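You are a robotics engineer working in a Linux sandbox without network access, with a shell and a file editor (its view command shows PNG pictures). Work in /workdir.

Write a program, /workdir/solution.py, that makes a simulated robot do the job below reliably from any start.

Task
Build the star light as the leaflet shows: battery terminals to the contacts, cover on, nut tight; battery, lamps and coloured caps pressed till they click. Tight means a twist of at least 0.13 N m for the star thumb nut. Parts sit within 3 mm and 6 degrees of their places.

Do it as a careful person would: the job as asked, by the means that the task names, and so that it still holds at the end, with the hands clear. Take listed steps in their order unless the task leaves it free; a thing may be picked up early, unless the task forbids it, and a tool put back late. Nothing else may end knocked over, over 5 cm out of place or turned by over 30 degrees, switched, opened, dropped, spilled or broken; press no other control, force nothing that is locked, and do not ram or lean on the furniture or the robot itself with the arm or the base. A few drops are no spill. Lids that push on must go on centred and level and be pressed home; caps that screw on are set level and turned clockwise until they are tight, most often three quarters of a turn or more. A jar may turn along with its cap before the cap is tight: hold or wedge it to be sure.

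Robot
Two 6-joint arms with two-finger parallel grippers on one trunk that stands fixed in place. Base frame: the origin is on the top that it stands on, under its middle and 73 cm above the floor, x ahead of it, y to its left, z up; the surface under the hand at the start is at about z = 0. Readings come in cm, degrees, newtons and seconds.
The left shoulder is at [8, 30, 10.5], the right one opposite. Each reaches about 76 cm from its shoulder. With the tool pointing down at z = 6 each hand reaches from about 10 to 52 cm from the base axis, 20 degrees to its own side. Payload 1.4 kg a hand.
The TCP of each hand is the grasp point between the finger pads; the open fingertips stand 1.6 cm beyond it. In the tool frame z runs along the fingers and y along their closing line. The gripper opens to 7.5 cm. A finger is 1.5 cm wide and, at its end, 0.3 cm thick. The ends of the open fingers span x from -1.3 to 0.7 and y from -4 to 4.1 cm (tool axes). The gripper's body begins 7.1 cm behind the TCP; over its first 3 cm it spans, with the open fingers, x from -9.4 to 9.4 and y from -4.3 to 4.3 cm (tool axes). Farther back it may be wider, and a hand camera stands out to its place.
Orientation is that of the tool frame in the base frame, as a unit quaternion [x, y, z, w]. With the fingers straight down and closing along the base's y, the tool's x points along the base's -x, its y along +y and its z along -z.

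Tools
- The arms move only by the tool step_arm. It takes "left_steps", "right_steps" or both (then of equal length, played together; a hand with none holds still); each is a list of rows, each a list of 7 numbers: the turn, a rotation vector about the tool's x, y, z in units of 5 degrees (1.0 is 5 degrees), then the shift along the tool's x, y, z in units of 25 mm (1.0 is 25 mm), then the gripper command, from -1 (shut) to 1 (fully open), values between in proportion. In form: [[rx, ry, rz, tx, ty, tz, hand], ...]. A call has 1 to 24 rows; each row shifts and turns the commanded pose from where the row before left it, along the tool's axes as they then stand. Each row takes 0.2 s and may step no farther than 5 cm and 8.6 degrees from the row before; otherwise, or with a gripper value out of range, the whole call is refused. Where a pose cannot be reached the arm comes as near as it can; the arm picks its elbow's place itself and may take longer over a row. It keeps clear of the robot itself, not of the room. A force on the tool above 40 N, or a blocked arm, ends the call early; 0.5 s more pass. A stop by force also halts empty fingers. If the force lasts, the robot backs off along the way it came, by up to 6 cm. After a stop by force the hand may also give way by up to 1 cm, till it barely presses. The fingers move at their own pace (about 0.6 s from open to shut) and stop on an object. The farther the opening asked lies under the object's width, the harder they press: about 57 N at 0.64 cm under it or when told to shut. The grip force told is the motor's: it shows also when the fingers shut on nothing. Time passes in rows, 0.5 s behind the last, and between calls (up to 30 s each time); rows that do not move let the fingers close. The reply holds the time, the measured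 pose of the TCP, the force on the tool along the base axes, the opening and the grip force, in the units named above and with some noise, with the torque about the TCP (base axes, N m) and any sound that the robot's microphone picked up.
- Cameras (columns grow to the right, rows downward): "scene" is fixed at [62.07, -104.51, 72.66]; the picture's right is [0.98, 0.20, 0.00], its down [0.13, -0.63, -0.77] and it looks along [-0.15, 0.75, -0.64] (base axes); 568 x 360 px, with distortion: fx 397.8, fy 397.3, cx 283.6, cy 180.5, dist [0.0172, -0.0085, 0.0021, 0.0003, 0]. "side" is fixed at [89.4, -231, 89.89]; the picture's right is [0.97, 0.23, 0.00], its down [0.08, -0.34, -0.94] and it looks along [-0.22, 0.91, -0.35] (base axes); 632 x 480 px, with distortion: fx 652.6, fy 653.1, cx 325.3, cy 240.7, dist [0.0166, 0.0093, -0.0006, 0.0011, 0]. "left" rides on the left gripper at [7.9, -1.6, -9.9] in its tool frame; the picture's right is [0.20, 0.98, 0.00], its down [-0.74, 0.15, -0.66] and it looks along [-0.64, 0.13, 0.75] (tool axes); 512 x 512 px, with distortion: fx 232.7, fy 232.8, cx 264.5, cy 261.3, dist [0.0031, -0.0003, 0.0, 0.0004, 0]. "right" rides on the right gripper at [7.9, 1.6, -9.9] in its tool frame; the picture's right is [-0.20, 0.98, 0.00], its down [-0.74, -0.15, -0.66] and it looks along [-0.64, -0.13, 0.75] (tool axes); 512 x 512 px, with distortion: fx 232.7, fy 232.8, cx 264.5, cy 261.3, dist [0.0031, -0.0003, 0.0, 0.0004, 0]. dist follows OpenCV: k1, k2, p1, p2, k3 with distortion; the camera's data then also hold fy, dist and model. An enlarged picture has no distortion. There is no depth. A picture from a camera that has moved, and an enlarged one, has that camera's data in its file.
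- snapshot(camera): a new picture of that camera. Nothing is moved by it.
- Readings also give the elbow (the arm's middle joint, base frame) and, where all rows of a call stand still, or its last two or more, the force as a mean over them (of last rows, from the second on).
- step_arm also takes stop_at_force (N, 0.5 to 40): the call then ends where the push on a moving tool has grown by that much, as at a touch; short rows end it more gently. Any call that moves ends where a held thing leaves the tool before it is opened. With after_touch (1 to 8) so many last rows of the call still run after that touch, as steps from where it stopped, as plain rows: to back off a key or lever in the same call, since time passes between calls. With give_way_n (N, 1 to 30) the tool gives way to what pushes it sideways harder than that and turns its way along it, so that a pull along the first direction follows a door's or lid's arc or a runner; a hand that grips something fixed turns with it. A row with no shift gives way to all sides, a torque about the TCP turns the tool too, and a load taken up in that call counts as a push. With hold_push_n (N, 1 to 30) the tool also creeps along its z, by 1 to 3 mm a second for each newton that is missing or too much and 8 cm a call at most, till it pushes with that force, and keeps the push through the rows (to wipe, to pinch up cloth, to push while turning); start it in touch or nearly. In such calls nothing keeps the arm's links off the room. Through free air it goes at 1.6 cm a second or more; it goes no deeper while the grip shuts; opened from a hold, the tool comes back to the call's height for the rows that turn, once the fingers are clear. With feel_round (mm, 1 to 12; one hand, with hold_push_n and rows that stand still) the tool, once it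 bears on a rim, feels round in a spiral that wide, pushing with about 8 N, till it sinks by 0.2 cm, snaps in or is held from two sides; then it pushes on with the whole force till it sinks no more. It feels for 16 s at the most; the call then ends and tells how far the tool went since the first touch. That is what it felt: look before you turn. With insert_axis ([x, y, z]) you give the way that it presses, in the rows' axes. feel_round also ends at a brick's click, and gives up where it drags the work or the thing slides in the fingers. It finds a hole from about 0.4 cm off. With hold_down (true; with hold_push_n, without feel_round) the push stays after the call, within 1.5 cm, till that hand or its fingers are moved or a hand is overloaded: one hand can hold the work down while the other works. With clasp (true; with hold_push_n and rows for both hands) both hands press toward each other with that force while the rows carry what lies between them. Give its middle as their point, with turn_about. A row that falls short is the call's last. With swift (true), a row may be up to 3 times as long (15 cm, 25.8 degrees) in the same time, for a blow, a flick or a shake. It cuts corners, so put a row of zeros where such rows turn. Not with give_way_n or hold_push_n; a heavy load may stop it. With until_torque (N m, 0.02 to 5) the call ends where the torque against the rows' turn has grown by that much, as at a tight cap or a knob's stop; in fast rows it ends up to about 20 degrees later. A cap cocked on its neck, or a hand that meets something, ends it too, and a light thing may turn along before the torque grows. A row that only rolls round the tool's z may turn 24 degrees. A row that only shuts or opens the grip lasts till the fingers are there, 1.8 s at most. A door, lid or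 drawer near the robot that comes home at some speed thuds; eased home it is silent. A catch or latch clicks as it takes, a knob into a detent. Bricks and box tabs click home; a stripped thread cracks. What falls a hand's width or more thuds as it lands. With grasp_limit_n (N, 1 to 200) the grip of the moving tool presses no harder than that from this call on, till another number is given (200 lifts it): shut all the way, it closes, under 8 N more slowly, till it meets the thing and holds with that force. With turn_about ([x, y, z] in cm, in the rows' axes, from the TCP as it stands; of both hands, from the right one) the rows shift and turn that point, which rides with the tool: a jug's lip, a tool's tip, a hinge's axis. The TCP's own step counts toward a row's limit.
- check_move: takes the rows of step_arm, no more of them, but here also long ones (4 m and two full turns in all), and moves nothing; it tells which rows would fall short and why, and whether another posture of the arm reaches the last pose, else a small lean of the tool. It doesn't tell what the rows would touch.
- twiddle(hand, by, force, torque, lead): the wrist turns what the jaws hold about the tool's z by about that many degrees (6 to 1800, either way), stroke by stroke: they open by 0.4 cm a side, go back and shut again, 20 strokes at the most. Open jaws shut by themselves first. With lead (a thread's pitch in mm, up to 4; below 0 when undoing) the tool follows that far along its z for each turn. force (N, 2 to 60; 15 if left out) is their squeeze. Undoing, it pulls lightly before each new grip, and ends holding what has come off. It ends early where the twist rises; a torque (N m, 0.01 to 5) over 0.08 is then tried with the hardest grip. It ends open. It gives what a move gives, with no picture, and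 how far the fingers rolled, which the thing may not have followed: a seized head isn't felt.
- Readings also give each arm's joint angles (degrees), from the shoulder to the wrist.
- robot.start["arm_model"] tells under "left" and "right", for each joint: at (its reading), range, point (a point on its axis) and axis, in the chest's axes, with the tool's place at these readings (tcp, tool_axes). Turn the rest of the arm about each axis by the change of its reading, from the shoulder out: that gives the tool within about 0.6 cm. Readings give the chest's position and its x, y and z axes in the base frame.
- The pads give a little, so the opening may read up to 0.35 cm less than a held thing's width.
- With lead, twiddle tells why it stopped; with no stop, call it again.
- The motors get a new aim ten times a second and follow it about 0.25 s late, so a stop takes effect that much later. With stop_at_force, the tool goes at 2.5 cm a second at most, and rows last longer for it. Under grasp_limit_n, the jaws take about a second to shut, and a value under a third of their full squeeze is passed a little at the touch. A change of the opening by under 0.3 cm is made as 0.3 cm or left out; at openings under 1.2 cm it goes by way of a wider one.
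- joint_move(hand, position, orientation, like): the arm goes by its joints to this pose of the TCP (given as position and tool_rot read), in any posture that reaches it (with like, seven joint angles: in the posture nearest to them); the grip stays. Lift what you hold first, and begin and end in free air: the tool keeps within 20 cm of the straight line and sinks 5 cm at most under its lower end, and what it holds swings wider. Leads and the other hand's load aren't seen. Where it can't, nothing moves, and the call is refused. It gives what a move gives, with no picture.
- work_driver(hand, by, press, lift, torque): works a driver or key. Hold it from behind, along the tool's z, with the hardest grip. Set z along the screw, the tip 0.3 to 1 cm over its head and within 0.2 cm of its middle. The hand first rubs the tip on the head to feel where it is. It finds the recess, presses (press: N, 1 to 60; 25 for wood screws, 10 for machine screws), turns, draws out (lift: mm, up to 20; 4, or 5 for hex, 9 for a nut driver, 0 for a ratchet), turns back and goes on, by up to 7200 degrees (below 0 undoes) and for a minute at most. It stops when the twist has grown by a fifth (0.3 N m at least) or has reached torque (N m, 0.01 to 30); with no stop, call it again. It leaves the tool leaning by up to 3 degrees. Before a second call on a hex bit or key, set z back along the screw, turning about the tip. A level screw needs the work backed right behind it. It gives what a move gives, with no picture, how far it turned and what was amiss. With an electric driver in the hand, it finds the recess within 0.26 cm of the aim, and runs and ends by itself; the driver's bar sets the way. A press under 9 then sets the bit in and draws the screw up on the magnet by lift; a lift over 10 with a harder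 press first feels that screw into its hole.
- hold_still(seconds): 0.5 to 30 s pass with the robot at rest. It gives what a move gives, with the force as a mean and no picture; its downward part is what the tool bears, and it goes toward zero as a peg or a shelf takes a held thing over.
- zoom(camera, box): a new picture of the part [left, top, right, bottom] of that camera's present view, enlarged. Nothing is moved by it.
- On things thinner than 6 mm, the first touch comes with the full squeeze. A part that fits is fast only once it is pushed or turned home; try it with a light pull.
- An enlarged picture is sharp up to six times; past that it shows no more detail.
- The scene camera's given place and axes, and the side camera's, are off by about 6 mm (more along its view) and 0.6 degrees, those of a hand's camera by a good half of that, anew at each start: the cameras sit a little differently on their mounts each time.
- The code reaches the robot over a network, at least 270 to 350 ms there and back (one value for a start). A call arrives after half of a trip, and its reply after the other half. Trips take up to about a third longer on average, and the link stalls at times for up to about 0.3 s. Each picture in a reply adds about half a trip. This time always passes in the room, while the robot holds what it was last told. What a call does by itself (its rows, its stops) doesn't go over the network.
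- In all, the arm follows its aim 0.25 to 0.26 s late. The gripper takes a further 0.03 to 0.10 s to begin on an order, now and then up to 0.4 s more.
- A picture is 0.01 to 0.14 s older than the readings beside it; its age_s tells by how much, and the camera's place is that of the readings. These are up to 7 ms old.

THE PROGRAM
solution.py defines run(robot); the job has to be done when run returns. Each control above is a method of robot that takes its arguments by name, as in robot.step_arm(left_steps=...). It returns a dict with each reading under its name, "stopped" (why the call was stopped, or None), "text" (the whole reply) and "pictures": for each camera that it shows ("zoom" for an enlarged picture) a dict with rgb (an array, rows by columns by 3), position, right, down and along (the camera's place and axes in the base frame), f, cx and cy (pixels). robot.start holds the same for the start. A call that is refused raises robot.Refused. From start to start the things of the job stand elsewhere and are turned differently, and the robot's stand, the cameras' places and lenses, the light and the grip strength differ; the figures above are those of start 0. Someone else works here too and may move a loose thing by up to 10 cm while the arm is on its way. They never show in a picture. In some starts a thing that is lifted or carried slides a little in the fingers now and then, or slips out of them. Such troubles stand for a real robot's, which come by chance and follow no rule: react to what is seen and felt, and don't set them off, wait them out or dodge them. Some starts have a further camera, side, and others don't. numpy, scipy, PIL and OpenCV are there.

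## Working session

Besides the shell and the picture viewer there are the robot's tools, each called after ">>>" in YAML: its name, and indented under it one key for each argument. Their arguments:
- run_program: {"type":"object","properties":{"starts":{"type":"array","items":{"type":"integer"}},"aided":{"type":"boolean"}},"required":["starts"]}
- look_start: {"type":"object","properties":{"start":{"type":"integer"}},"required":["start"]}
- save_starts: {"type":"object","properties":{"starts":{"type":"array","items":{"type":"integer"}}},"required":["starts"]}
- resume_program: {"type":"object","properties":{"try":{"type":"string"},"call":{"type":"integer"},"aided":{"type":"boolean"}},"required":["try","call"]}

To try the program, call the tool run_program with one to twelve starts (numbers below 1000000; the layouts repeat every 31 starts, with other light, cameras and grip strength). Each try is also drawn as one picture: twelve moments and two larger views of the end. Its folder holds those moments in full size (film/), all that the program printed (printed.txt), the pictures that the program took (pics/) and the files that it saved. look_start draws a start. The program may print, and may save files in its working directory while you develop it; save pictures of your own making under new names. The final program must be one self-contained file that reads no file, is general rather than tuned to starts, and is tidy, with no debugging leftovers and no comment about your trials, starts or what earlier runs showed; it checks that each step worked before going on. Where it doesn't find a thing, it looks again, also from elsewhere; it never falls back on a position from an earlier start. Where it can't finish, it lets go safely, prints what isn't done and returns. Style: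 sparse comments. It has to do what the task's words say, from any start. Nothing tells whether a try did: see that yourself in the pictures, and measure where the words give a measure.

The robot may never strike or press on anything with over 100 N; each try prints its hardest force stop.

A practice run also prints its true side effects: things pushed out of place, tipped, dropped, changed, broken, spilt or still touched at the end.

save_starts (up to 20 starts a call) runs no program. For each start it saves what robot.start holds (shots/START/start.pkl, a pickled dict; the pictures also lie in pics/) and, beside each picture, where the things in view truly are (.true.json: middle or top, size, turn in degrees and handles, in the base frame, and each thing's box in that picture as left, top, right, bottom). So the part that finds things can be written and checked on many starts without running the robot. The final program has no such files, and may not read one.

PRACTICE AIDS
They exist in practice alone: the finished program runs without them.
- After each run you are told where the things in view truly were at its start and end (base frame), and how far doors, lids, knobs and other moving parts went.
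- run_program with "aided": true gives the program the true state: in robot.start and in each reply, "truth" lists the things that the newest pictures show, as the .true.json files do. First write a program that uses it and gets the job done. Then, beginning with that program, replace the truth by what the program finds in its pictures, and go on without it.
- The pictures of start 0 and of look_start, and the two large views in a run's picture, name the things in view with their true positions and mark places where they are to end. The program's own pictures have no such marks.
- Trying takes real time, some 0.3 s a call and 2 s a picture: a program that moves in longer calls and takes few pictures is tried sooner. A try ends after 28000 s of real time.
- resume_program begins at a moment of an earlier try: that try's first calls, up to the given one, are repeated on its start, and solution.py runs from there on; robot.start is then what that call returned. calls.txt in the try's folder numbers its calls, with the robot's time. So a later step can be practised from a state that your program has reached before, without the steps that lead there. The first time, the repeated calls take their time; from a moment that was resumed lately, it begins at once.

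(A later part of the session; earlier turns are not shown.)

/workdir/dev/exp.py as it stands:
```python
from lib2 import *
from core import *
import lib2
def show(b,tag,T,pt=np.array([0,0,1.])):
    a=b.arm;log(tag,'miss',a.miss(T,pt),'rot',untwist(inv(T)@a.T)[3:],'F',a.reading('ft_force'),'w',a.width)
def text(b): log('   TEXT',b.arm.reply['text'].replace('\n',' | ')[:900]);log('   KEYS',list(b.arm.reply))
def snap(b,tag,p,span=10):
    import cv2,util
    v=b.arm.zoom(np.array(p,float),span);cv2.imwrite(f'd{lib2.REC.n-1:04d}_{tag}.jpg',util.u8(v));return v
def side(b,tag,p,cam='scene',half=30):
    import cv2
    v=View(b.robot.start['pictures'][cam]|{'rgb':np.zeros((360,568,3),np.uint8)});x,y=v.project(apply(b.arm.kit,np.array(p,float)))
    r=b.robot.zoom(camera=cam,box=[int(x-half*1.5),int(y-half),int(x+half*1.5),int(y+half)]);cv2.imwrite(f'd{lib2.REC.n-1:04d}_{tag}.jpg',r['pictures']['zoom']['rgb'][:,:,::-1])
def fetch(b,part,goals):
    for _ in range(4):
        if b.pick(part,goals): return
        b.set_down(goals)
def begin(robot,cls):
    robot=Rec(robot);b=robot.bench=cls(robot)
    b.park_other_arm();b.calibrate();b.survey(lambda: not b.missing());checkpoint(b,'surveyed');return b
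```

```bash
cd /workdir && wc -l src/*.py dev/*.py && cat build.py && cat solution.py && cat L
```

```text
   144 src/a_geometry.py
   131 src/b_models.py
   279 src/c_vision.py
    87 src/d_space.py
   168 src/e_arm.py
   144 src/f_parts.py
   127 src/g_bench.py
    40 src/h_plan.py
    94 src/i_find.py
   154 src/j_handle.py
    34 src/k_fit.py
    24 dev/ba.py
  1410 dev/clean.py
  1423 dev/core.py
    20 dev/exp.py
    15 dev/fake.py
    58 dev/kin.py
    65 dev/lib.py
    46 dev/lib2.py
    13 dev/off.py
    13 dev/t1.py
     5 dev/t10.py
    20 dev/t11.py
    11 dev/t12.py
    19 dev/t13.py
    10 dev/t14.py
    15 dev/t15.py
    16 dev/t16.py
    26 dev/t17.py
    30 dev/t18.py
    19 dev/t19.py
    14 dev/t2.py
    10 dev/t20.py
     9 dev/t21.py
    29 dev/t22.py
    12 dev/t23.py
    14 dev/t3.py
    30 dev/t4.py
    22 dev/t5.py
    20 dev/t6.py
    14 dev/t7.py
    11 dev/t8.py
    17 dev/t9.py
    60 dev/util.py
   122 dev/vis0.py
  5044 total
import glob,sys,re
src="\n\n".join(open(f).read().rstrip()+"\n" for f in sorted(glob.glob('/workdir/src/*.py')))
open('/workdir/dev/core.py','w').write(src.replace('DEG = np.pi / 180','from lib2 import log, dump\nDEG = np.pi / 180'))
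clean="".join(l for l in src.splitlines(True) if '#DBG' not in l)
open('/workdir/dev/clean.py','w').write(clean)
if 'sol' in sys.argv: open('/workdir/solution.py','w').write(clean)
import sys; sys.path.insert(0,'/workdir/dev')
from exp import *
def run(robot):
    b=begin(robot,Fitter);arm=b.arm
    part=b.parts[0];goal=shift(-0.93,0,FLOOR+0.86)
    fetch(b,part,[goal])
    T,op=b.bring(goal,3.0);pt=part.in_hand[:3,3]
    checkpoint(b,'battery above')
    b.lower(T,pt,(2.2,1.7));b.lower(T,pt,(1.0,.6));side(b,'side',goal[:3,3])
    for h in (.3,0,-.3):
        arm.aim(shift(z=h)@T,pt,stop_at_force=10);show(b,f'down {h}',T)
    text(b)
    for f in (5,10,15,20,25,30):
        arm.send(np.zeros((6,6)),hold_push_n=f);show(b,f'push {f}',T)
        if 'click' in arm.reply['text']: text(b);break
    text(b)
    b.let_go(op);snap(b,'after',goal[:3,3]);part.put(goal);part.fitted=True
    checkpoint(b,'battery done')
#!/bin/bash
# L run_start [from-pattern]
f=/workdir/runs/$1/log.txt
sed -n "/${2:-CHECKPOINT surveyed}/,\$p" $f | sed 's/np.float64//g; s/  */ /g' | cut -c1-${3:-220}
```

```bash
cd /workdir && cat src/a_geometry.py src/b_models.py src/c_vision.py
```

```text
"""Builds the star light: battery, cover, nut, lamps, caps. Units: cm, degrees, newtons."""
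import os

for _name in ("OMP_NUM_THREADS", "OPENBLAS_NUM_THREADS"):
    os.environ.setdefault(_name, "1")

import copy
import itertools
from functools import cached_property

import cv2
import numpy as np
from scipy.ndimage import gaussian_filter1d
from scipy.optimize import least_squares
from scipy.spatial import ConvexHull
from scipy.spatial.transform import Rotation

DEG = np.pi / 180
X, Y, Z = np.eye(3)


# ---------------------------------------------------------------- geometry

def rot(axis, angle):
    vec = np.asarray(axis, float) * np.asarray(angle, float)[..., None] * DEG
    size, K = np.linalg.norm(vec, axis=-1)[..., None, None], np.cross(np.eye(3), vec[..., None, :])
    return np.eye(3) + np.sinc(size / np.pi) * K + 0.5 * np.sinc(size / (2 * np.pi)) ** 2 * (K @ K)


def pose(R=np.eye(3), p=(0, 0, 0)):
    R, p = np.asarray(R, float), np.asarray(p, float)
    T = np.zeros(np.broadcast_shapes(R.shape[:-2], p.shape[:-1]) + (4, 4))
    T[..., :3, :3], T[..., :3, 3], T[..., 3, 3] = R, p, 1
    return T


def shift(x=0.0, y=0.0, z=0.0):
    return pose(p=(x, y, z))


def inv(T):
    R = np.swapaxes(T[..., :3, :3], -1, -2)
    return pose(R, -(R @ T[..., :3, 3:])[..., 0])


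def apply(T, points):
    points = np.asarray(points, float)
    if points.ndim == 1:
        return T[..., :3, :3] @ points + T[..., :3, 3]
    return points @ np.swapaxes(T[..., :3, :3], -1, -2) + T[..., None, :3, 3]


def twist(x):
    return pose(rot(x[3:6], 1.0), x[:3])


def untwist(T):
    turn = Rotation.from_matrix(T[..., :3, :3].reshape(-1, 3, 3)).as_rotvec() / DEG
    return np.concatenate([T[..., :3, 3], turn.reshape(T.shape[:-2] + (3,))], -1)


def unit(v):
    v = np.asarray(v, float)
    return v / np.maximum(np.linalg.norm(v, axis=-1, keepdims=True), 1e-9)


def norm(v):
    return np.linalg.norm(v, axis=-1)


def angle_between(a, b):
    return np.arccos(np.clip((unit(a) * unit(b)).sum(-1), -1, 1)) / DEG


def heading(v):
    return np.arctan2(v[..., 1], v[..., 0]) / DEG


def swing(a, b):
    """The shortest rotation that takes direction a to direction b."""
    return rot(unit(np.cross(a, b)), angle_between(a, b))


def blend(A, B, t):
    turn = untwist(inv(A) @ B)[3:]
    t = np.asarray(t, float)
    return pose(A[:3, :3] @ rot(turn, t), A[:3, 3] + t[..., None] * (B[:3, 3] - A[:3, 3]))


def grid(*axes):
    return np.array(list(itertools.product(*axes)), float).T


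# -------------------------------------------------------------- kinematics

UPPER, FORE, BEND, WRIST = 26.4, 25.224, 13.76, 7.4
TOOL = np.array([4.4, 0, 16.63])
LOW = np.array([-140, -85, 17, -86, 18, -115.0])
HIGH = np.array([165, 112, 170, 86, 162, 115.0])


def forward(base, q):
    """Tool pose, and the places of elbow, wrist pitch joint, wrist motor and wrist centre."""
    q = np.moveaxis(np.asarray(q, float), -1, 0)
    A = rot(Z, q[0])
    elbow = base + 2 * A[..., 0] + UPPER * (A @ rot(Y, q[1]))[..., 2]
    pitch = elbow + FORE * (A @ rot(Y, q[1] + q[2] - BEND))[..., 2]
    B = A @ rot(Y, q[1] + q[2] + q[3])
    centre = pitch + WRIST * B[..., 2]
    R = B @ rot(X, q[4] - 90) @ rot(Z, q[5])
    return pose(R, centre + R @ TOOL), np.stack([elbow, pitch, centre - 5.5 * B[..., 0], centre], -2)


def inverse(base, T, stretch=False):
    """Joint angles of a tool pose; out of reach they are NaN, or with `stretch` the nearest."""
    R = T[..., :3, :3]
    w = T[..., :3, 3] - R @ TOOL - base
    yaw = heading(w)
    M = rot(Z, -yaw) @ R
    pitch = np.arctan2(M[..., 0, 2], M[..., 2, 2]) / DEG % 360
    M = rot(Y, -pitch) @ M
    side = np.arctan2(-M[..., 1, 2], M[..., 2, 2]) / DEG
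    roll = heading((rot(X, -side) @ M)[..., 0])
    r = np.hypot(w[..., 0], w[..., 1]) - 2 - WRIST * np.sin(pitch * DEG)
    h = w[..., 2] - WRIST * np.cos(pitch * DEG)
    c = (r * r + h * h - UPPER ** 2 - FORE ** 2) / (2 * UPPER * FORE)
    bend = np.arccos(np.clip(c, -1, 1) if stretch else np.where(np.abs(c) <= 1, c, np.nan))
    shoulder = (np.arctan2(r, h) - np.arctan2(FORE * np.sin(bend), UPPER + FORE * np.cos(bend))) / DEG
    elbow = bend / DEG + BEND
    return np.stack([yaw, shoulder, elbow, pitch - shoulder - elbow, side + 90, roll], -1)


def leeway(q):
    return np.nan_to_num(np.minimum(q - LOW, HIGH - q).min(-1), nan=-99.0)


def bent(q, flex):
    """True joint angles from the motors': an offset each, and a sag with the hand's lever about the joint."""
    upper, fore, pitch, side = (a * DEG for a in (q[..., 1], q[..., 1] + q[..., 2] - BEND, q[..., 1:4].sum(-1),
                                                  q[..., 4] - 90))
    hand = (WRIST + 4 * np.cos(side)) * np.sin(pitch)
    elbow = FORE * np.sin(fore) + hand
    levers = 0 * hand, UPPER * np.sin(upper) + elbow - 35, elbow - 28, hand, 4 * np.sin(side) * np.cos(pitch), 0 * hand
    return q + flex[0] + flex[1] * np.stack(levers, -1)
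# ------------------------------------------------------------------ models

# Colours as they look once the mat is balanced to MAT.
MAT, WOOD, GOLD, WHITE = (115, 125, 128), (215, 190, 135), (185, 155, 65), (220, 220, 205)
GREY, BLACK, METAL = (135, 137, 137), (50, 50, 50), (141, 143, 145)
COLLAR, CREAM, BRASS = (215, 219, 217), (218, 217, 185), (186, 154, 68)
TEAL, NAVY, BAND = (77, 172, 172), (45, 105, 148), (210, 180, 65)
CAP_COLOURS = {"red": (209, 67, 58), "green": (86, 169, 89), "yellow": (224, 197, 67),
               "blue": (69, 123, 193), "pink": (208, 129, 159)}

# The kit's frame lies under the star's middle, x towards the stud, y away from the label.
BOARD_TOP, FLOOR, WALL_TOP, SOCKET_TOP, STUD_TOP = 0.9, 2.35, 3.02, 3.52, 5.7
STUD_X, SOCKET_RING = 2.8, 8.83
# The leaflet's view from above: direction of each colour's socket.
SOCKETS = {"red": 90, "green": 18, "yellow": -54, "blue": -126, "pink": 162}


class Solid:
    """A convex piece of one colour; traced pieces give edges to fit on."""

    def __init__(self, points, colour, traced=True):
        self.points, self.colour, self.traced = np.array(points, float), colour, traced
        hull = ConvexHull(self.points)
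        self.planes = np.unique(hull.equations.round(6), axis=0)
        edges = np.array([(*np.delete(corners, k), i, j)
                          for i, corners in enumerate(hull.simplices) for k, j in enumerate(hull.neighbors[i])
                          if j > i and hull.equations[i, :3] @ hull.equations[j, :3] < 0.9999])
        self.ends, self.sides = edges[:, :2], hull.equations[edges[:, 2:]]
        self.middle = self.points.mean(0)
        self.radius = norm(self.points - self.middle).max()


class Body:
    def __init__(self, solids, T=np.eye(4)):
        self.solids, self.T = solids, T

    @property
    def p(self):
        return self.T[:3, 3]

    @cached_property
    def points(self):
        return np.vstack([s.points for s in self.solids])

    def at(self, T):
        return Body(self.solids, T)


def box(x0, x1, y0, y1, z0, z1):
    return grid((x0, x1), (y0, y1), (z0, z1)).T


def lathe(profile, at=(0, 0), sides=24):
    a = np.arange(sides) * 2 * np.pi / sides
    return np.vstack([np.c_[at[0] + r * np.cos(a), at[1] + r * np.sin(a), np.full(sides, z)] for r, z in profile])


def polar(radius, angle):
    return radius * np.array([np.cos(angle * DEG), np.sin(angle * DEG)])


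def kit_solids():
    rim = [polar(7.93 if k % 2 else 15.85, 90 + 36 * k) for k in range(10)]
    solids = []
    for k, a in enumerate(rim):
        b = rim[k - 1]
        n = 0.154 * unit((b - a)[::-1] * (1, -1))
        solids.append(Solid([(*(e + s * n), z) for e in (a, b) for s in (1, -1) for z in (BOARD_TOP, WALL_TOP)], GOLD))
        if k % 2 == 0:
            kite = (a, b, rim[k + 1], (0, 0))
            solids.append(Solid([(*e, z) for e in kite for z in (BOARD_TOP, FLOOR)], WHITE, False))
    for angle in SOCKETS.values():
        ring = [(1.566, FLOOR), (1.566, SOCKET_TOP - 0.15), (1.42, SOCKET_TOP)]
        solids.append(Solid(lathe(ring, polar(SOCKET_RING, angle)), GREY))
    for piece in ((-3.7, 1.82, 1.365, 1.61), (-3.7, 1.82, -1.61, -1.365), (1.58, 1.82, -1.61, 1.61)):
        solids.append(Solid(box(*piece, FLOOR, 2.72), BLACK))
    return solids + [
        Solid(box(-3.7, -3.4, -1.78, 1.78, FLOOR, 3.7), None, False),
        Solid(box(-1.4, 1.4, -7.32, -5.83, FLOOR, FLOOR + 0.1), BLACK),
        Solid(lathe([(0.245, FLOOR), (0.245, STUD_TOP - 0.2), (0.15, STUD_TOP)], (STUD_X, 0), 12), (165, 165, 165)),
        Solid(box(-33.5, 33.5, -14.7, 16.85, 0.8, BOARD_TOP), MAT),
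        Solid(box(-33.75, 33.75, -14.9, 17.05, 0, 0.8), (170, 130, 80), False),
        Solid(box(-33.4, -10.64, 10.86, 13.5, BOARD_TOP, 2.1), WOOD),
        Solid(box(-100, 61, -41, 39, -2, 0), WOOD, False)]


def lamp_solids():
    """Round parts have their axis along z, a lamp or cap with its dome upwards."""
    return [Solid(lathe([(0.375, -1.49), (0.495, -1.39), (0.495, -0.5)]), METAL),
            Solid(lathe([(0.78, -0.5), (0.78, 0.55)]), COLLAR),
            Solid(lathe([(0.67, 0.55), (0.67, 0.95), (0.455, 1.35), (0.2, 1.42)]), CREAM)]


def cap_solids(colour):
    return [Solid(lathe([(1.915, -2.24), (1.915, 1.07), (1.61, 1.75), (0.8, 2.28)]), colour),
            Solid(lathe([(1.62, -2.26), (1.62, -2.23)]), np.multiply(colour, 0.4))]


def nut_solids():
    return [Solid(lathe([(1.178, -0.7), (1.178, 0.7)]), BRASS),
            Solid(lathe([(0.277, -0.71), (0.277, 0.71)], sides=12), (55, 40, 15))]


def battery_solids():
    """The terminals point along -x."""
    block = np.vstack([box(0.11 * x - 2.0, 2.39 - 0.11 * x, 0.11 * y - 1.27, 1.27 - 0.11 * y, 0.11 * z - 0.86,
                           0.86 - 0.11 * z) for x, y, z in 1 - np.eye(3)])
    band = np.minimum(block[block[:, 2] > 0] * 1.004, (-1.05, 2, 2))
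    studs = [Solid(lathe([(r, -2.39), (r, -2)], (0, y), 12)[:, ::-1], METAL) for r, y in ((0.4, 0.64), (0.3, -0.645))]
    return [Solid(block, NAVY), Solid(band, BAND)] + studs


def cover_solids():
    return [Solid(box(-4, 4, -2, 2, -1.15, 1.15), TEAL),
            Solid(lathe([(0.355, 1.14), (0.355, 1.16)], (STUD_X, 0), 12), (20, 45, 45))]


def finger_points(side, gap):
    """Corners of a finger's blade and of its root, in the tool's frame."""
    blade = [(0.45, 0, 1.6), (-0.55, 0, 1.6), (0.45, 0.3, 1.6), (-0.55, 0.3, 1.6), (0.55, 0.2, -3.4),
             (-5.0, 0.2, -3.4), (0.55, 1.9, -3.4), (-5.0, 1.9, -3.4)]
    root = blade[4:] + [(x, y, z) for x in (0.55, -9.5) for y in (0.4, 3.1) for z in (-5.1, -6.9)]
    return [(np.array(piece) + (0, gap / 2, 0)) * (1, side, 1) for piece in (blade, root)]


def hand_solids(gap):
    pieces = finger_points(1, gap) + finger_points(-1, gap) + [box(-9.5, 0.7, -4.5, 4.5, -14, -6.2)]
    return [Solid(piece, BLACK, False) for piece in pieces]


KIT = Body(kit_solids())
# ------------------------------------------------------------------ vision

OPPONENT = np.array([[0.2, 0.2, 0.2], [0.8, -0.8, 0], [0.5, 0.5, -1]], np.float32)
UNKNOWN = (140, 135, 125)


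def camera_pose(picture):
    axes = np.c_[picture["right"], picture["down"], picture["along"]]
    return pose(Rotation.from_matrix(axes).as_matrix(), picture["position"])


class View:
    """An undistorted picture with its camera's pose and the hand that is in its way."""

    def __init__(self, picture, gain=1.0):
        self.T, self.f, self.hand = camera_pose(picture), float(picture["f"]), []
        self.centre = np.array([picture["cx"], picture["cy"]], float) - 0.5
        self.rgb = (picture["rgb"][..., :3] * gain).astype(np.float32)
        if picture.get("dist") is not None:
            ideal = np.array([[self.f, 0, self.centre[0]], [0, self.f, self.centre[1]], [0, 0, 1]])
            real = ideal * [[1, 1, 1], [1, picture.get("fy", self.f) / self.f, 1], [1, 1, 1]]
            self.rgb = cv2.undistort(self.rgb, real, np.array(picture["dist"], float), None, ideal)
        self.size = np.array(self.rgb.shape[1::-1])

    @cached_property
    def features(self):
        return self.rgb @ OPPONENT.T

    def move(self, T):
        self.T, self.hand = T @ self.T, [body.at(T @ body.T) for body in self.hand]

    def crop(self, point, span, scale):
        """The part round a point, `span` cm wide, at no more than `scale` pixels a cm."""
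        shrink, view = min(1.0, scale / abs(self.scale(point))), copy.copy(self)
        half = span * abs(self.scale(point)) / 2
        low, high = (np.clip(self.project(point) + s * half, 0, self.size).astype(int) for s in (-1, 1))
        if (high - low).min() < 12:
            return None
        vars(view).pop("features", None)
        view.rgb = cv2.resize(self.rgb[low[1]:high[1], low[0]:high[0]], None, fx=shrink, fy=shrink,
                              interpolation=cv2.INTER_AREA)
        view.f, view.centre = self.f * shrink, (self.centre - low + 0.5) * shrink - 0.5
        view.size = np.array(view.rgb.shape[1::-1])
        return view

    def onto(self, pixels, height):
        """Where the rays through some pixels meet a level plane."""
        rays = self.rays(np.atleast_2d(pixels))
        return self.T[:3, 3] + rays * ((height - self.T[2, 3]) / np.minimum(rays[:, 2], -1e-3))[:, None]

    def project(self, points):
        local = apply(inv(self.T), points)
        return local[..., :2] / np.maximum(local[..., 2:], 1e-3) * self.f + self.centre

    def rays(self, pixels):
        return np.c_[(pixels - self.centre) / self.f, np.ones(len(pixels))] @ self.T[:3, :3].T

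    def inside(self, pixels, border=3):
        return ((pixels > border) & (pixels < self.size - 1 - border)).all(-1)

    def colours(self, pixels):
        return self.rgb[tuple(np.rint(pixels[:, ::-1]).astype(int).T)]

    def scale(self, point):
        return self.f / apply(inv(self.T), point)[2]


def tone(rgb):
    """Colour coordinates in which shading counts for little: hue and saturation as a vector, and brightness."""
    rgb = np.asarray(rgb, np.float32) + 4
    total = rgb.sum(-1, keepdims=True)
    return np.concatenate([rgb[..., ::2] / total - 1 / 3, 0.06 * np.log(total)], -1)


def misfit(tones, colour, palest=0.45, deepest=1.6):
    """How far some tones lie from a colour that gloss may pale and shade may deepen."""
    own = tone(colour)
    hue = own[..., :2]
    depth = np.clip((tones[..., :2] * hue).sum(-1) / ((hue * hue).sum(-1) + 1e-6), palest, deepest)
    return np.hypot(norm(tones[..., :2] - depth[..., None] * hue), tones[..., 2] - own[..., 2])


def cast(bodies, origin, rays):
    """For each ray the first solid met (100 * body + solid, or -1), its colour and the depth."""
    depth, owner = np.full(len(rays), np.inf), np.full(len(rays), -1)
    colour = np.tile(np.array(UNKNOWN, float), (len(rays), 1))
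    square = (rays * rays).sum(1)
    for b, body in enumerate(bodies):
        o, d = apply(inv(body.T), origin), rays @ body.T[:3, :3]
        for k, solid in enumerate(body.solids):
            m = solid.middle - o
            near = np.nonzero(m @ m - (d @ m) ** 2 / square < solid.radius ** 2)[0]
            if not len(near):
                continue
            slope = d[near] @ solid.planes[:, :3].T
            t = -(solid.planes[:, :3] @ o + solid.planes[:, 3]) / np.where(np.abs(slope) < 1e-9, 1e-9, slope)
            enter, leave = np.where(slope < 0, t, -np.inf).max(1), np.where(slope >= 0, t, np.inf).min(1)
            hit = (enter < leave) & (enter > 0) & (enter < depth[near])
            at = near[hit]
            depth[at], owner[at] = enter[hit], 100 * b + k
            colour[at] = np.nan if solid.colour is None else solid.colour
    return owner, colour, depth


def outline(body, view, others, step):
    """Visible silhouette points of a body: places, picture normals, expected contrast, origin."""
    eye, ahead = apply(inv(body.T), view.T[:3, 3]), view.T[:3, 2] @ body.T[:3, :3]
    rows = [np.zeros((0, 9))]
    for k, solid in enumerate(body.solids):
        facing = solid.sides @ np.r_[eye, 1]
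        ends = solid.ends[(facing[:, 0] * facing[:, 1] < 0) & ((solid.points - eye) @ ahead > 1)[solid.ends].any(1)]
        if not solid.traced or not len(ends):
            continue
        a, b = apply(body.T, solid.points)[ends.T]
        near, far = ((e - view.T[:3, 3]) @ view.T[:3, 2] for e in (a, b))
        length = np.minimum(norm(b - a) * view.f / np.maximum((near + far) / 2, 10), 2500)
        total = np.r_[0, np.cumsum(length)]
        along = np.arange(step / 2, total[-1], step)
        e = np.searchsorted(total, along) - 1
        t = ((along - total[e]) / length[e])[:, None]
        places = a[e] + t * (b - a)[e]
        out = np.cross(places - view.T[:3, 3], (b - a)[e])
        out *= np.sign((out * (places - apply(body.T, solid.middle))).sum(1))[:, None]
        rows.append(np.c_[places, unit((out @ view.T[:3, :3])[:, :2]), np.full(len(e), k), ends[e], t])
    rows = np.vstack(rows)
    rows = rows[view.inside(view.project(rows[:, :3]))]
    pixels, normals, n = view.project(rows[:, :3]), rows[:, 3:5], len(rows)
    rays = view.rays(np.vstack([pixels - 1.2 * normals, pixels + 1.2 * normals]))
    owner, colour, depth = cast([body] + others + view.hand, view.T[:3, 3], rays)
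    contrast = (colour[n:] - colour[:n]) @ OPPONENT.T
    seen = (owner[:n] == rows[:, 5]) & (np.nan_to_num(norm(contrast)) > 10)
    seen &= (owner[n:] < 100) | (depth[n:] > depth[:n] - 1)
    return rows[seen, :3], normals[seen], contrast[seen], rows[seen, 5:]


def edge_response(view, pixels, normals, contrast, reach, blur):
    """How well the picture shows the expected contrast at each offset along each normal."""
    offsets = np.arange(-reach - 3, reach + 4)[None, :, None]
    strip = 0
    for aside in (-1.2, 0, 1.2):
        at = ((pixels + aside * normals[:, ::-1] * (1, -1))[:, None] + offsets * normals[:, None]).astype(np.float32)
        strip = strip + cv2.remap(view.features, at[..., 0], at[..., 1], cv2.INTER_LINEAR,
                                  borderMode=cv2.BORDER_REPLICATE)
    slope = gaussian_filter1d(strip, blur, axis=1, order=1)[:, 3:-3] * blur
    agreed = np.maximum((slope * unit(contrast)[:, None]).sum(2), 0)
    return agreed ** 3 / (norm(slope) + 1) ** 2 / np.clip(norm(contrast), 20, 60)[:, None]


def nearest_edges(response, reach):
    offsets, rows = np.arange(-reach, reach + 1), np.arange(len(response))
    peak = np.zeros(response.shape, bool)
    peak[:, 1:-1] = (response[:, 1:-1] >= response[:, :-2]) & (response[:, 1:-1] > response[:, 2:])
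    merit = peak * np.minimum(response, 0.9) * np.exp(-1.1 * (offsets / reach) ** 2)
    j = np.clip(merit.argmax(1), 1, 2 * reach - 1)
    a, b, c = response[rows, j - 1], response[rows, j], response[rows, j + 1]
    found = offsets[j] + np.clip(0.5 * (a - c) / np.minimum(a - 2 * b + c, -1e-6), -0.5, 0.5)
    return found, np.where(peak[rows, j] & (b > 0.12), np.minimum(b / 0.45, 1), 0)


def edge_jacobian(view, places, normals, frame):
    local = apply(inv(view.T), places)
    pull = np.c_[normals, -(normals * local[:, :2]).sum(1) / local[:, 2]] * view.f / local[:, 2:]
    pull = pull @ view.T[:3, :3].T @ frame[:3, :3]
    return np.c_[pull, np.cross(apply(inv(frame), places), pull) * DEG]


class Fit:
    """Moves a body until its outline lies on the pictures' edges.

    sigma is the prior spread of the move in `frame`; slack that of each camera's own error.
    Reaches of 10 px and more are searched at random, shorter ones solved by least squares.
    """

    def __init__(self, body, views, others, sigma, frame=None, reaches=(24, 12, 6, 4, 3), slack=0.0, step=5):
        frame = pose(p=body.p) if frame is None else frame
        self.T, self.support, self.count, self.information = body.T, 0.0, 0, np.zeros((6, 6))
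        spread = np.r_[sigma, np.repeat([max(slack * abs(v.scale(body.p)), 1e-3) for v in views], 2)]
        x, rng = np.zeros(len(spread)), np.random.default_rng(0)
        for reach in reaches:
            rows, responses = [], []
            for k, view in enumerate(views):
                places, normals, contrast, _ = outline(body.at(self.T), view, others, step)
                if not len(places):
                    continue
                own = slice(6 + 2 * k, 8 + 2 * k)
                J = np.zeros((len(places), len(x)))
                J[:, :6], J[:, own] = edge_jacobian(view, places, normals, frame @ shift(*x[:3])), normals
                rows.append(J)
                responses.append(edge_response(view, view.project(places) + x[own], normals, contrast, reach,
                                               1 + reach / 24))
            if sum(map(len, rows)) < 8:
                self.support = 0.0
                return
            J, response = np.vstack(rows), np.vstack(responses)
            if reach >= 10:
                x = x + self.search(J, response, reach, x, spread, rng)
            else:
                x = x + self.solve(J, response, reach, x, spread)
            self.T = frame @ twist(x) @ inv(frame) @ body.T
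        self.move = x[:6]

    @staticmethod
    def search(J, response, reach, x, spread, rng):
        cover = np.linalg.inv(np.diag(spread ** -2.0) + J.T @ J / len(J) * (2.5 / reach) ** 2)
        mean, rows = np.zeros(len(x)), np.arange(len(J))
        for blur in np.array([1 / 6, 1 / 9, 1 / 14, 1 / 20]) * reach:
            merit = gaussian_filter1d(np.minimum(response, 0.6), max(blur, 0.8), axis=1) * max(blur, 1)
            merit[:, [0, -1]] = merit.mean()
            trials = mean + rng.standard_normal((700, len(x))) @ np.linalg.cholesky(cover).T
            score = merit[rows, np.clip(np.rint(trials @ J.T).astype(int) + reach, 0, 2 * reach)].mean(1)
            best = trials[np.argsort(0.004 * (((x + trials) / spread) ** 2).sum(1) - score)[:30]]
            mean, cover = best[:8].mean(0), np.cov(best.T) + 0.05 * cover
        return mean

    def solve(self, J, response, reach, x, spread):
        found, strength = nearest_edges(response, reach)
        move, noise = np.zeros(len(x)), 1.5 * max(1.0, len(J) / 150) ** 0.5
        for _ in range(5):
            weight = strength / (1 + ((found - J @ move) / max(1.2, reach / 3)) ** 2) ** 2
            H = J.T @ (J * weight[:, None]) / noise ** 2
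            move = np.linalg.solve(H + np.diag(spread ** -2.0), J.T @ (weight * found) / noise ** 2 - x / spread ** 2)
        self.support, self.count, self.information = weight.mean(), len(J), H[:6, :6]
        return move


def likeness(body, view, others):
    """The share of a body that is in sight, and how well the colours on and round it bear it out."""
    corners = view.project(apply(body.T, body.points))
    low, high = corners.min(0), corners.max(0)
    pixels = low + grid(*[np.linspace(-0.2, 1.2, 30)] * 2).T * (high - low)
    rays, eye = view.rays(pixels), view.T[:3, 3]
    own, colour, depth = cast([body], eye, rays)
    _, behind, other_depth = cast(others + view.hand, eye, rays)
    shown = view.inside(pixels, 1) & ~np.isnan(behind[:, 0])
    on, off = shown & (own >= 0) & (depth < other_depth), shown & (own < 0)
    if on.sum() < 15:
        return 0.0, 0.0
    seen = np.zeros((len(pixels), 3))
    seen[shown] = tone(view.colours(pixels[shown]))
    as_ground = misfit(seen, np.nan_to_num(behind), 0.8, 1.25)
    as_body, as_main = misfit(seen, colour), misfit(seen, np.median(colour[on], axis=0), 0.7)
    agree = np.where(as_body < as_ground, np.exp(-(as_body / 0.08) ** 2), 0)[on].sum()
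    spill = ((as_main < 0.6 * as_ground) & (as_main < 0.05))[off].sum()
    expected, found = ((c - c.mean(0)) @ OPPONENT.T * (1, 1, 1.5) for c in (colour[on], view.colours(pixels[on])))
    pattern = ((expected * found).mean() + 3) / ((expected ** 2).mean() + 3)
    return on.sum() / (own >= 0).sum(), agree / (on.sum() + spill) * np.clip(0.3 + 1.4 * pattern, 0.3, 1)


def mat_colours(view):
    pixels = grid(*(range(8, n - 8, 8) for n in view.size)).T
    colour = cast([KIT] + view.hand, view.T[:3, 3], view.rays(pixels))[1]
    on_mat = (colour == MAT).all(1)
    return view.colours(pixels[on_mat])


def find_kit(view):
    """The kit's pose in the base frame and the fit's support, from one picture of the whole table."""
    xs, ys, around = np.arange(-50.0, 130), np.arange(-90.0, 90), np.arange(-42.0, 43)
    pixels = view.project(np.c_[grid(xs, ys).T, np.full(len(xs) * len(ys), 2.0)]).astype(np.float32)
    pixels = pixels.reshape(len(xs), len(ys), 2)
    weights = np.float32([2, 0.5, 0.5])
    top = cv2.remap(cv2.GaussianBlur(view.features * weights, (0, 0), 1), pixels[..., 0], pixels[..., 1],
                    cv2.INTER_LINEAR, borderMode=cv2.BORDER_REPLICATE)
    plan = np.c_[grid(around, around).T, np.full(len(around) ** 2, -1000.0)]
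    drawing = np.nan_to_num(cast([KIT], 1002 * Z, plan)[1], nan=60).astype(np.float32) @ OPPONENT.T * weights
    mask = ((np.abs(plan[:, 0]) < 37) & (np.abs(plan[:, 1]) < 19)).astype(np.float32)
    shape, middle, guesses = (len(around),) * 2, len(around) // 2, []
    for yaw in range(0, 360, 4):
        turn = cv2.getRotationMatrix2D((middle, middle), yaw, 1)
        match = cv2.matchTemplate(top, cv2.warpAffine(drawing.reshape(shape + (3,)), turn, shape),
                                  cv2.TM_CCOEFF_NORMED, mask=cv2.warpAffine(mask.reshape(shape), turn, shape))
        match = np.where(np.abs(match) < 1, match, 0)
        i, j = np.unravel_index(match.argmax(), match.shape)
        guesses.append((match[i, j], pose(rot(Z, yaw), (xs[i + middle], ys[j + middle], 0))))
    guesses.sort(key=lambda guess: -guess[0])
    fits = [Fit(KIT.at(T), [view], [], [2, 2, 0.3, 0.3, 0.3, 4], reaches=(12, 6, 4, 3), step=3)
            for _, T in guesses[:10]]
    best = max(fits, key=lambda fit: fit.support)
    return best.T, best.support
```

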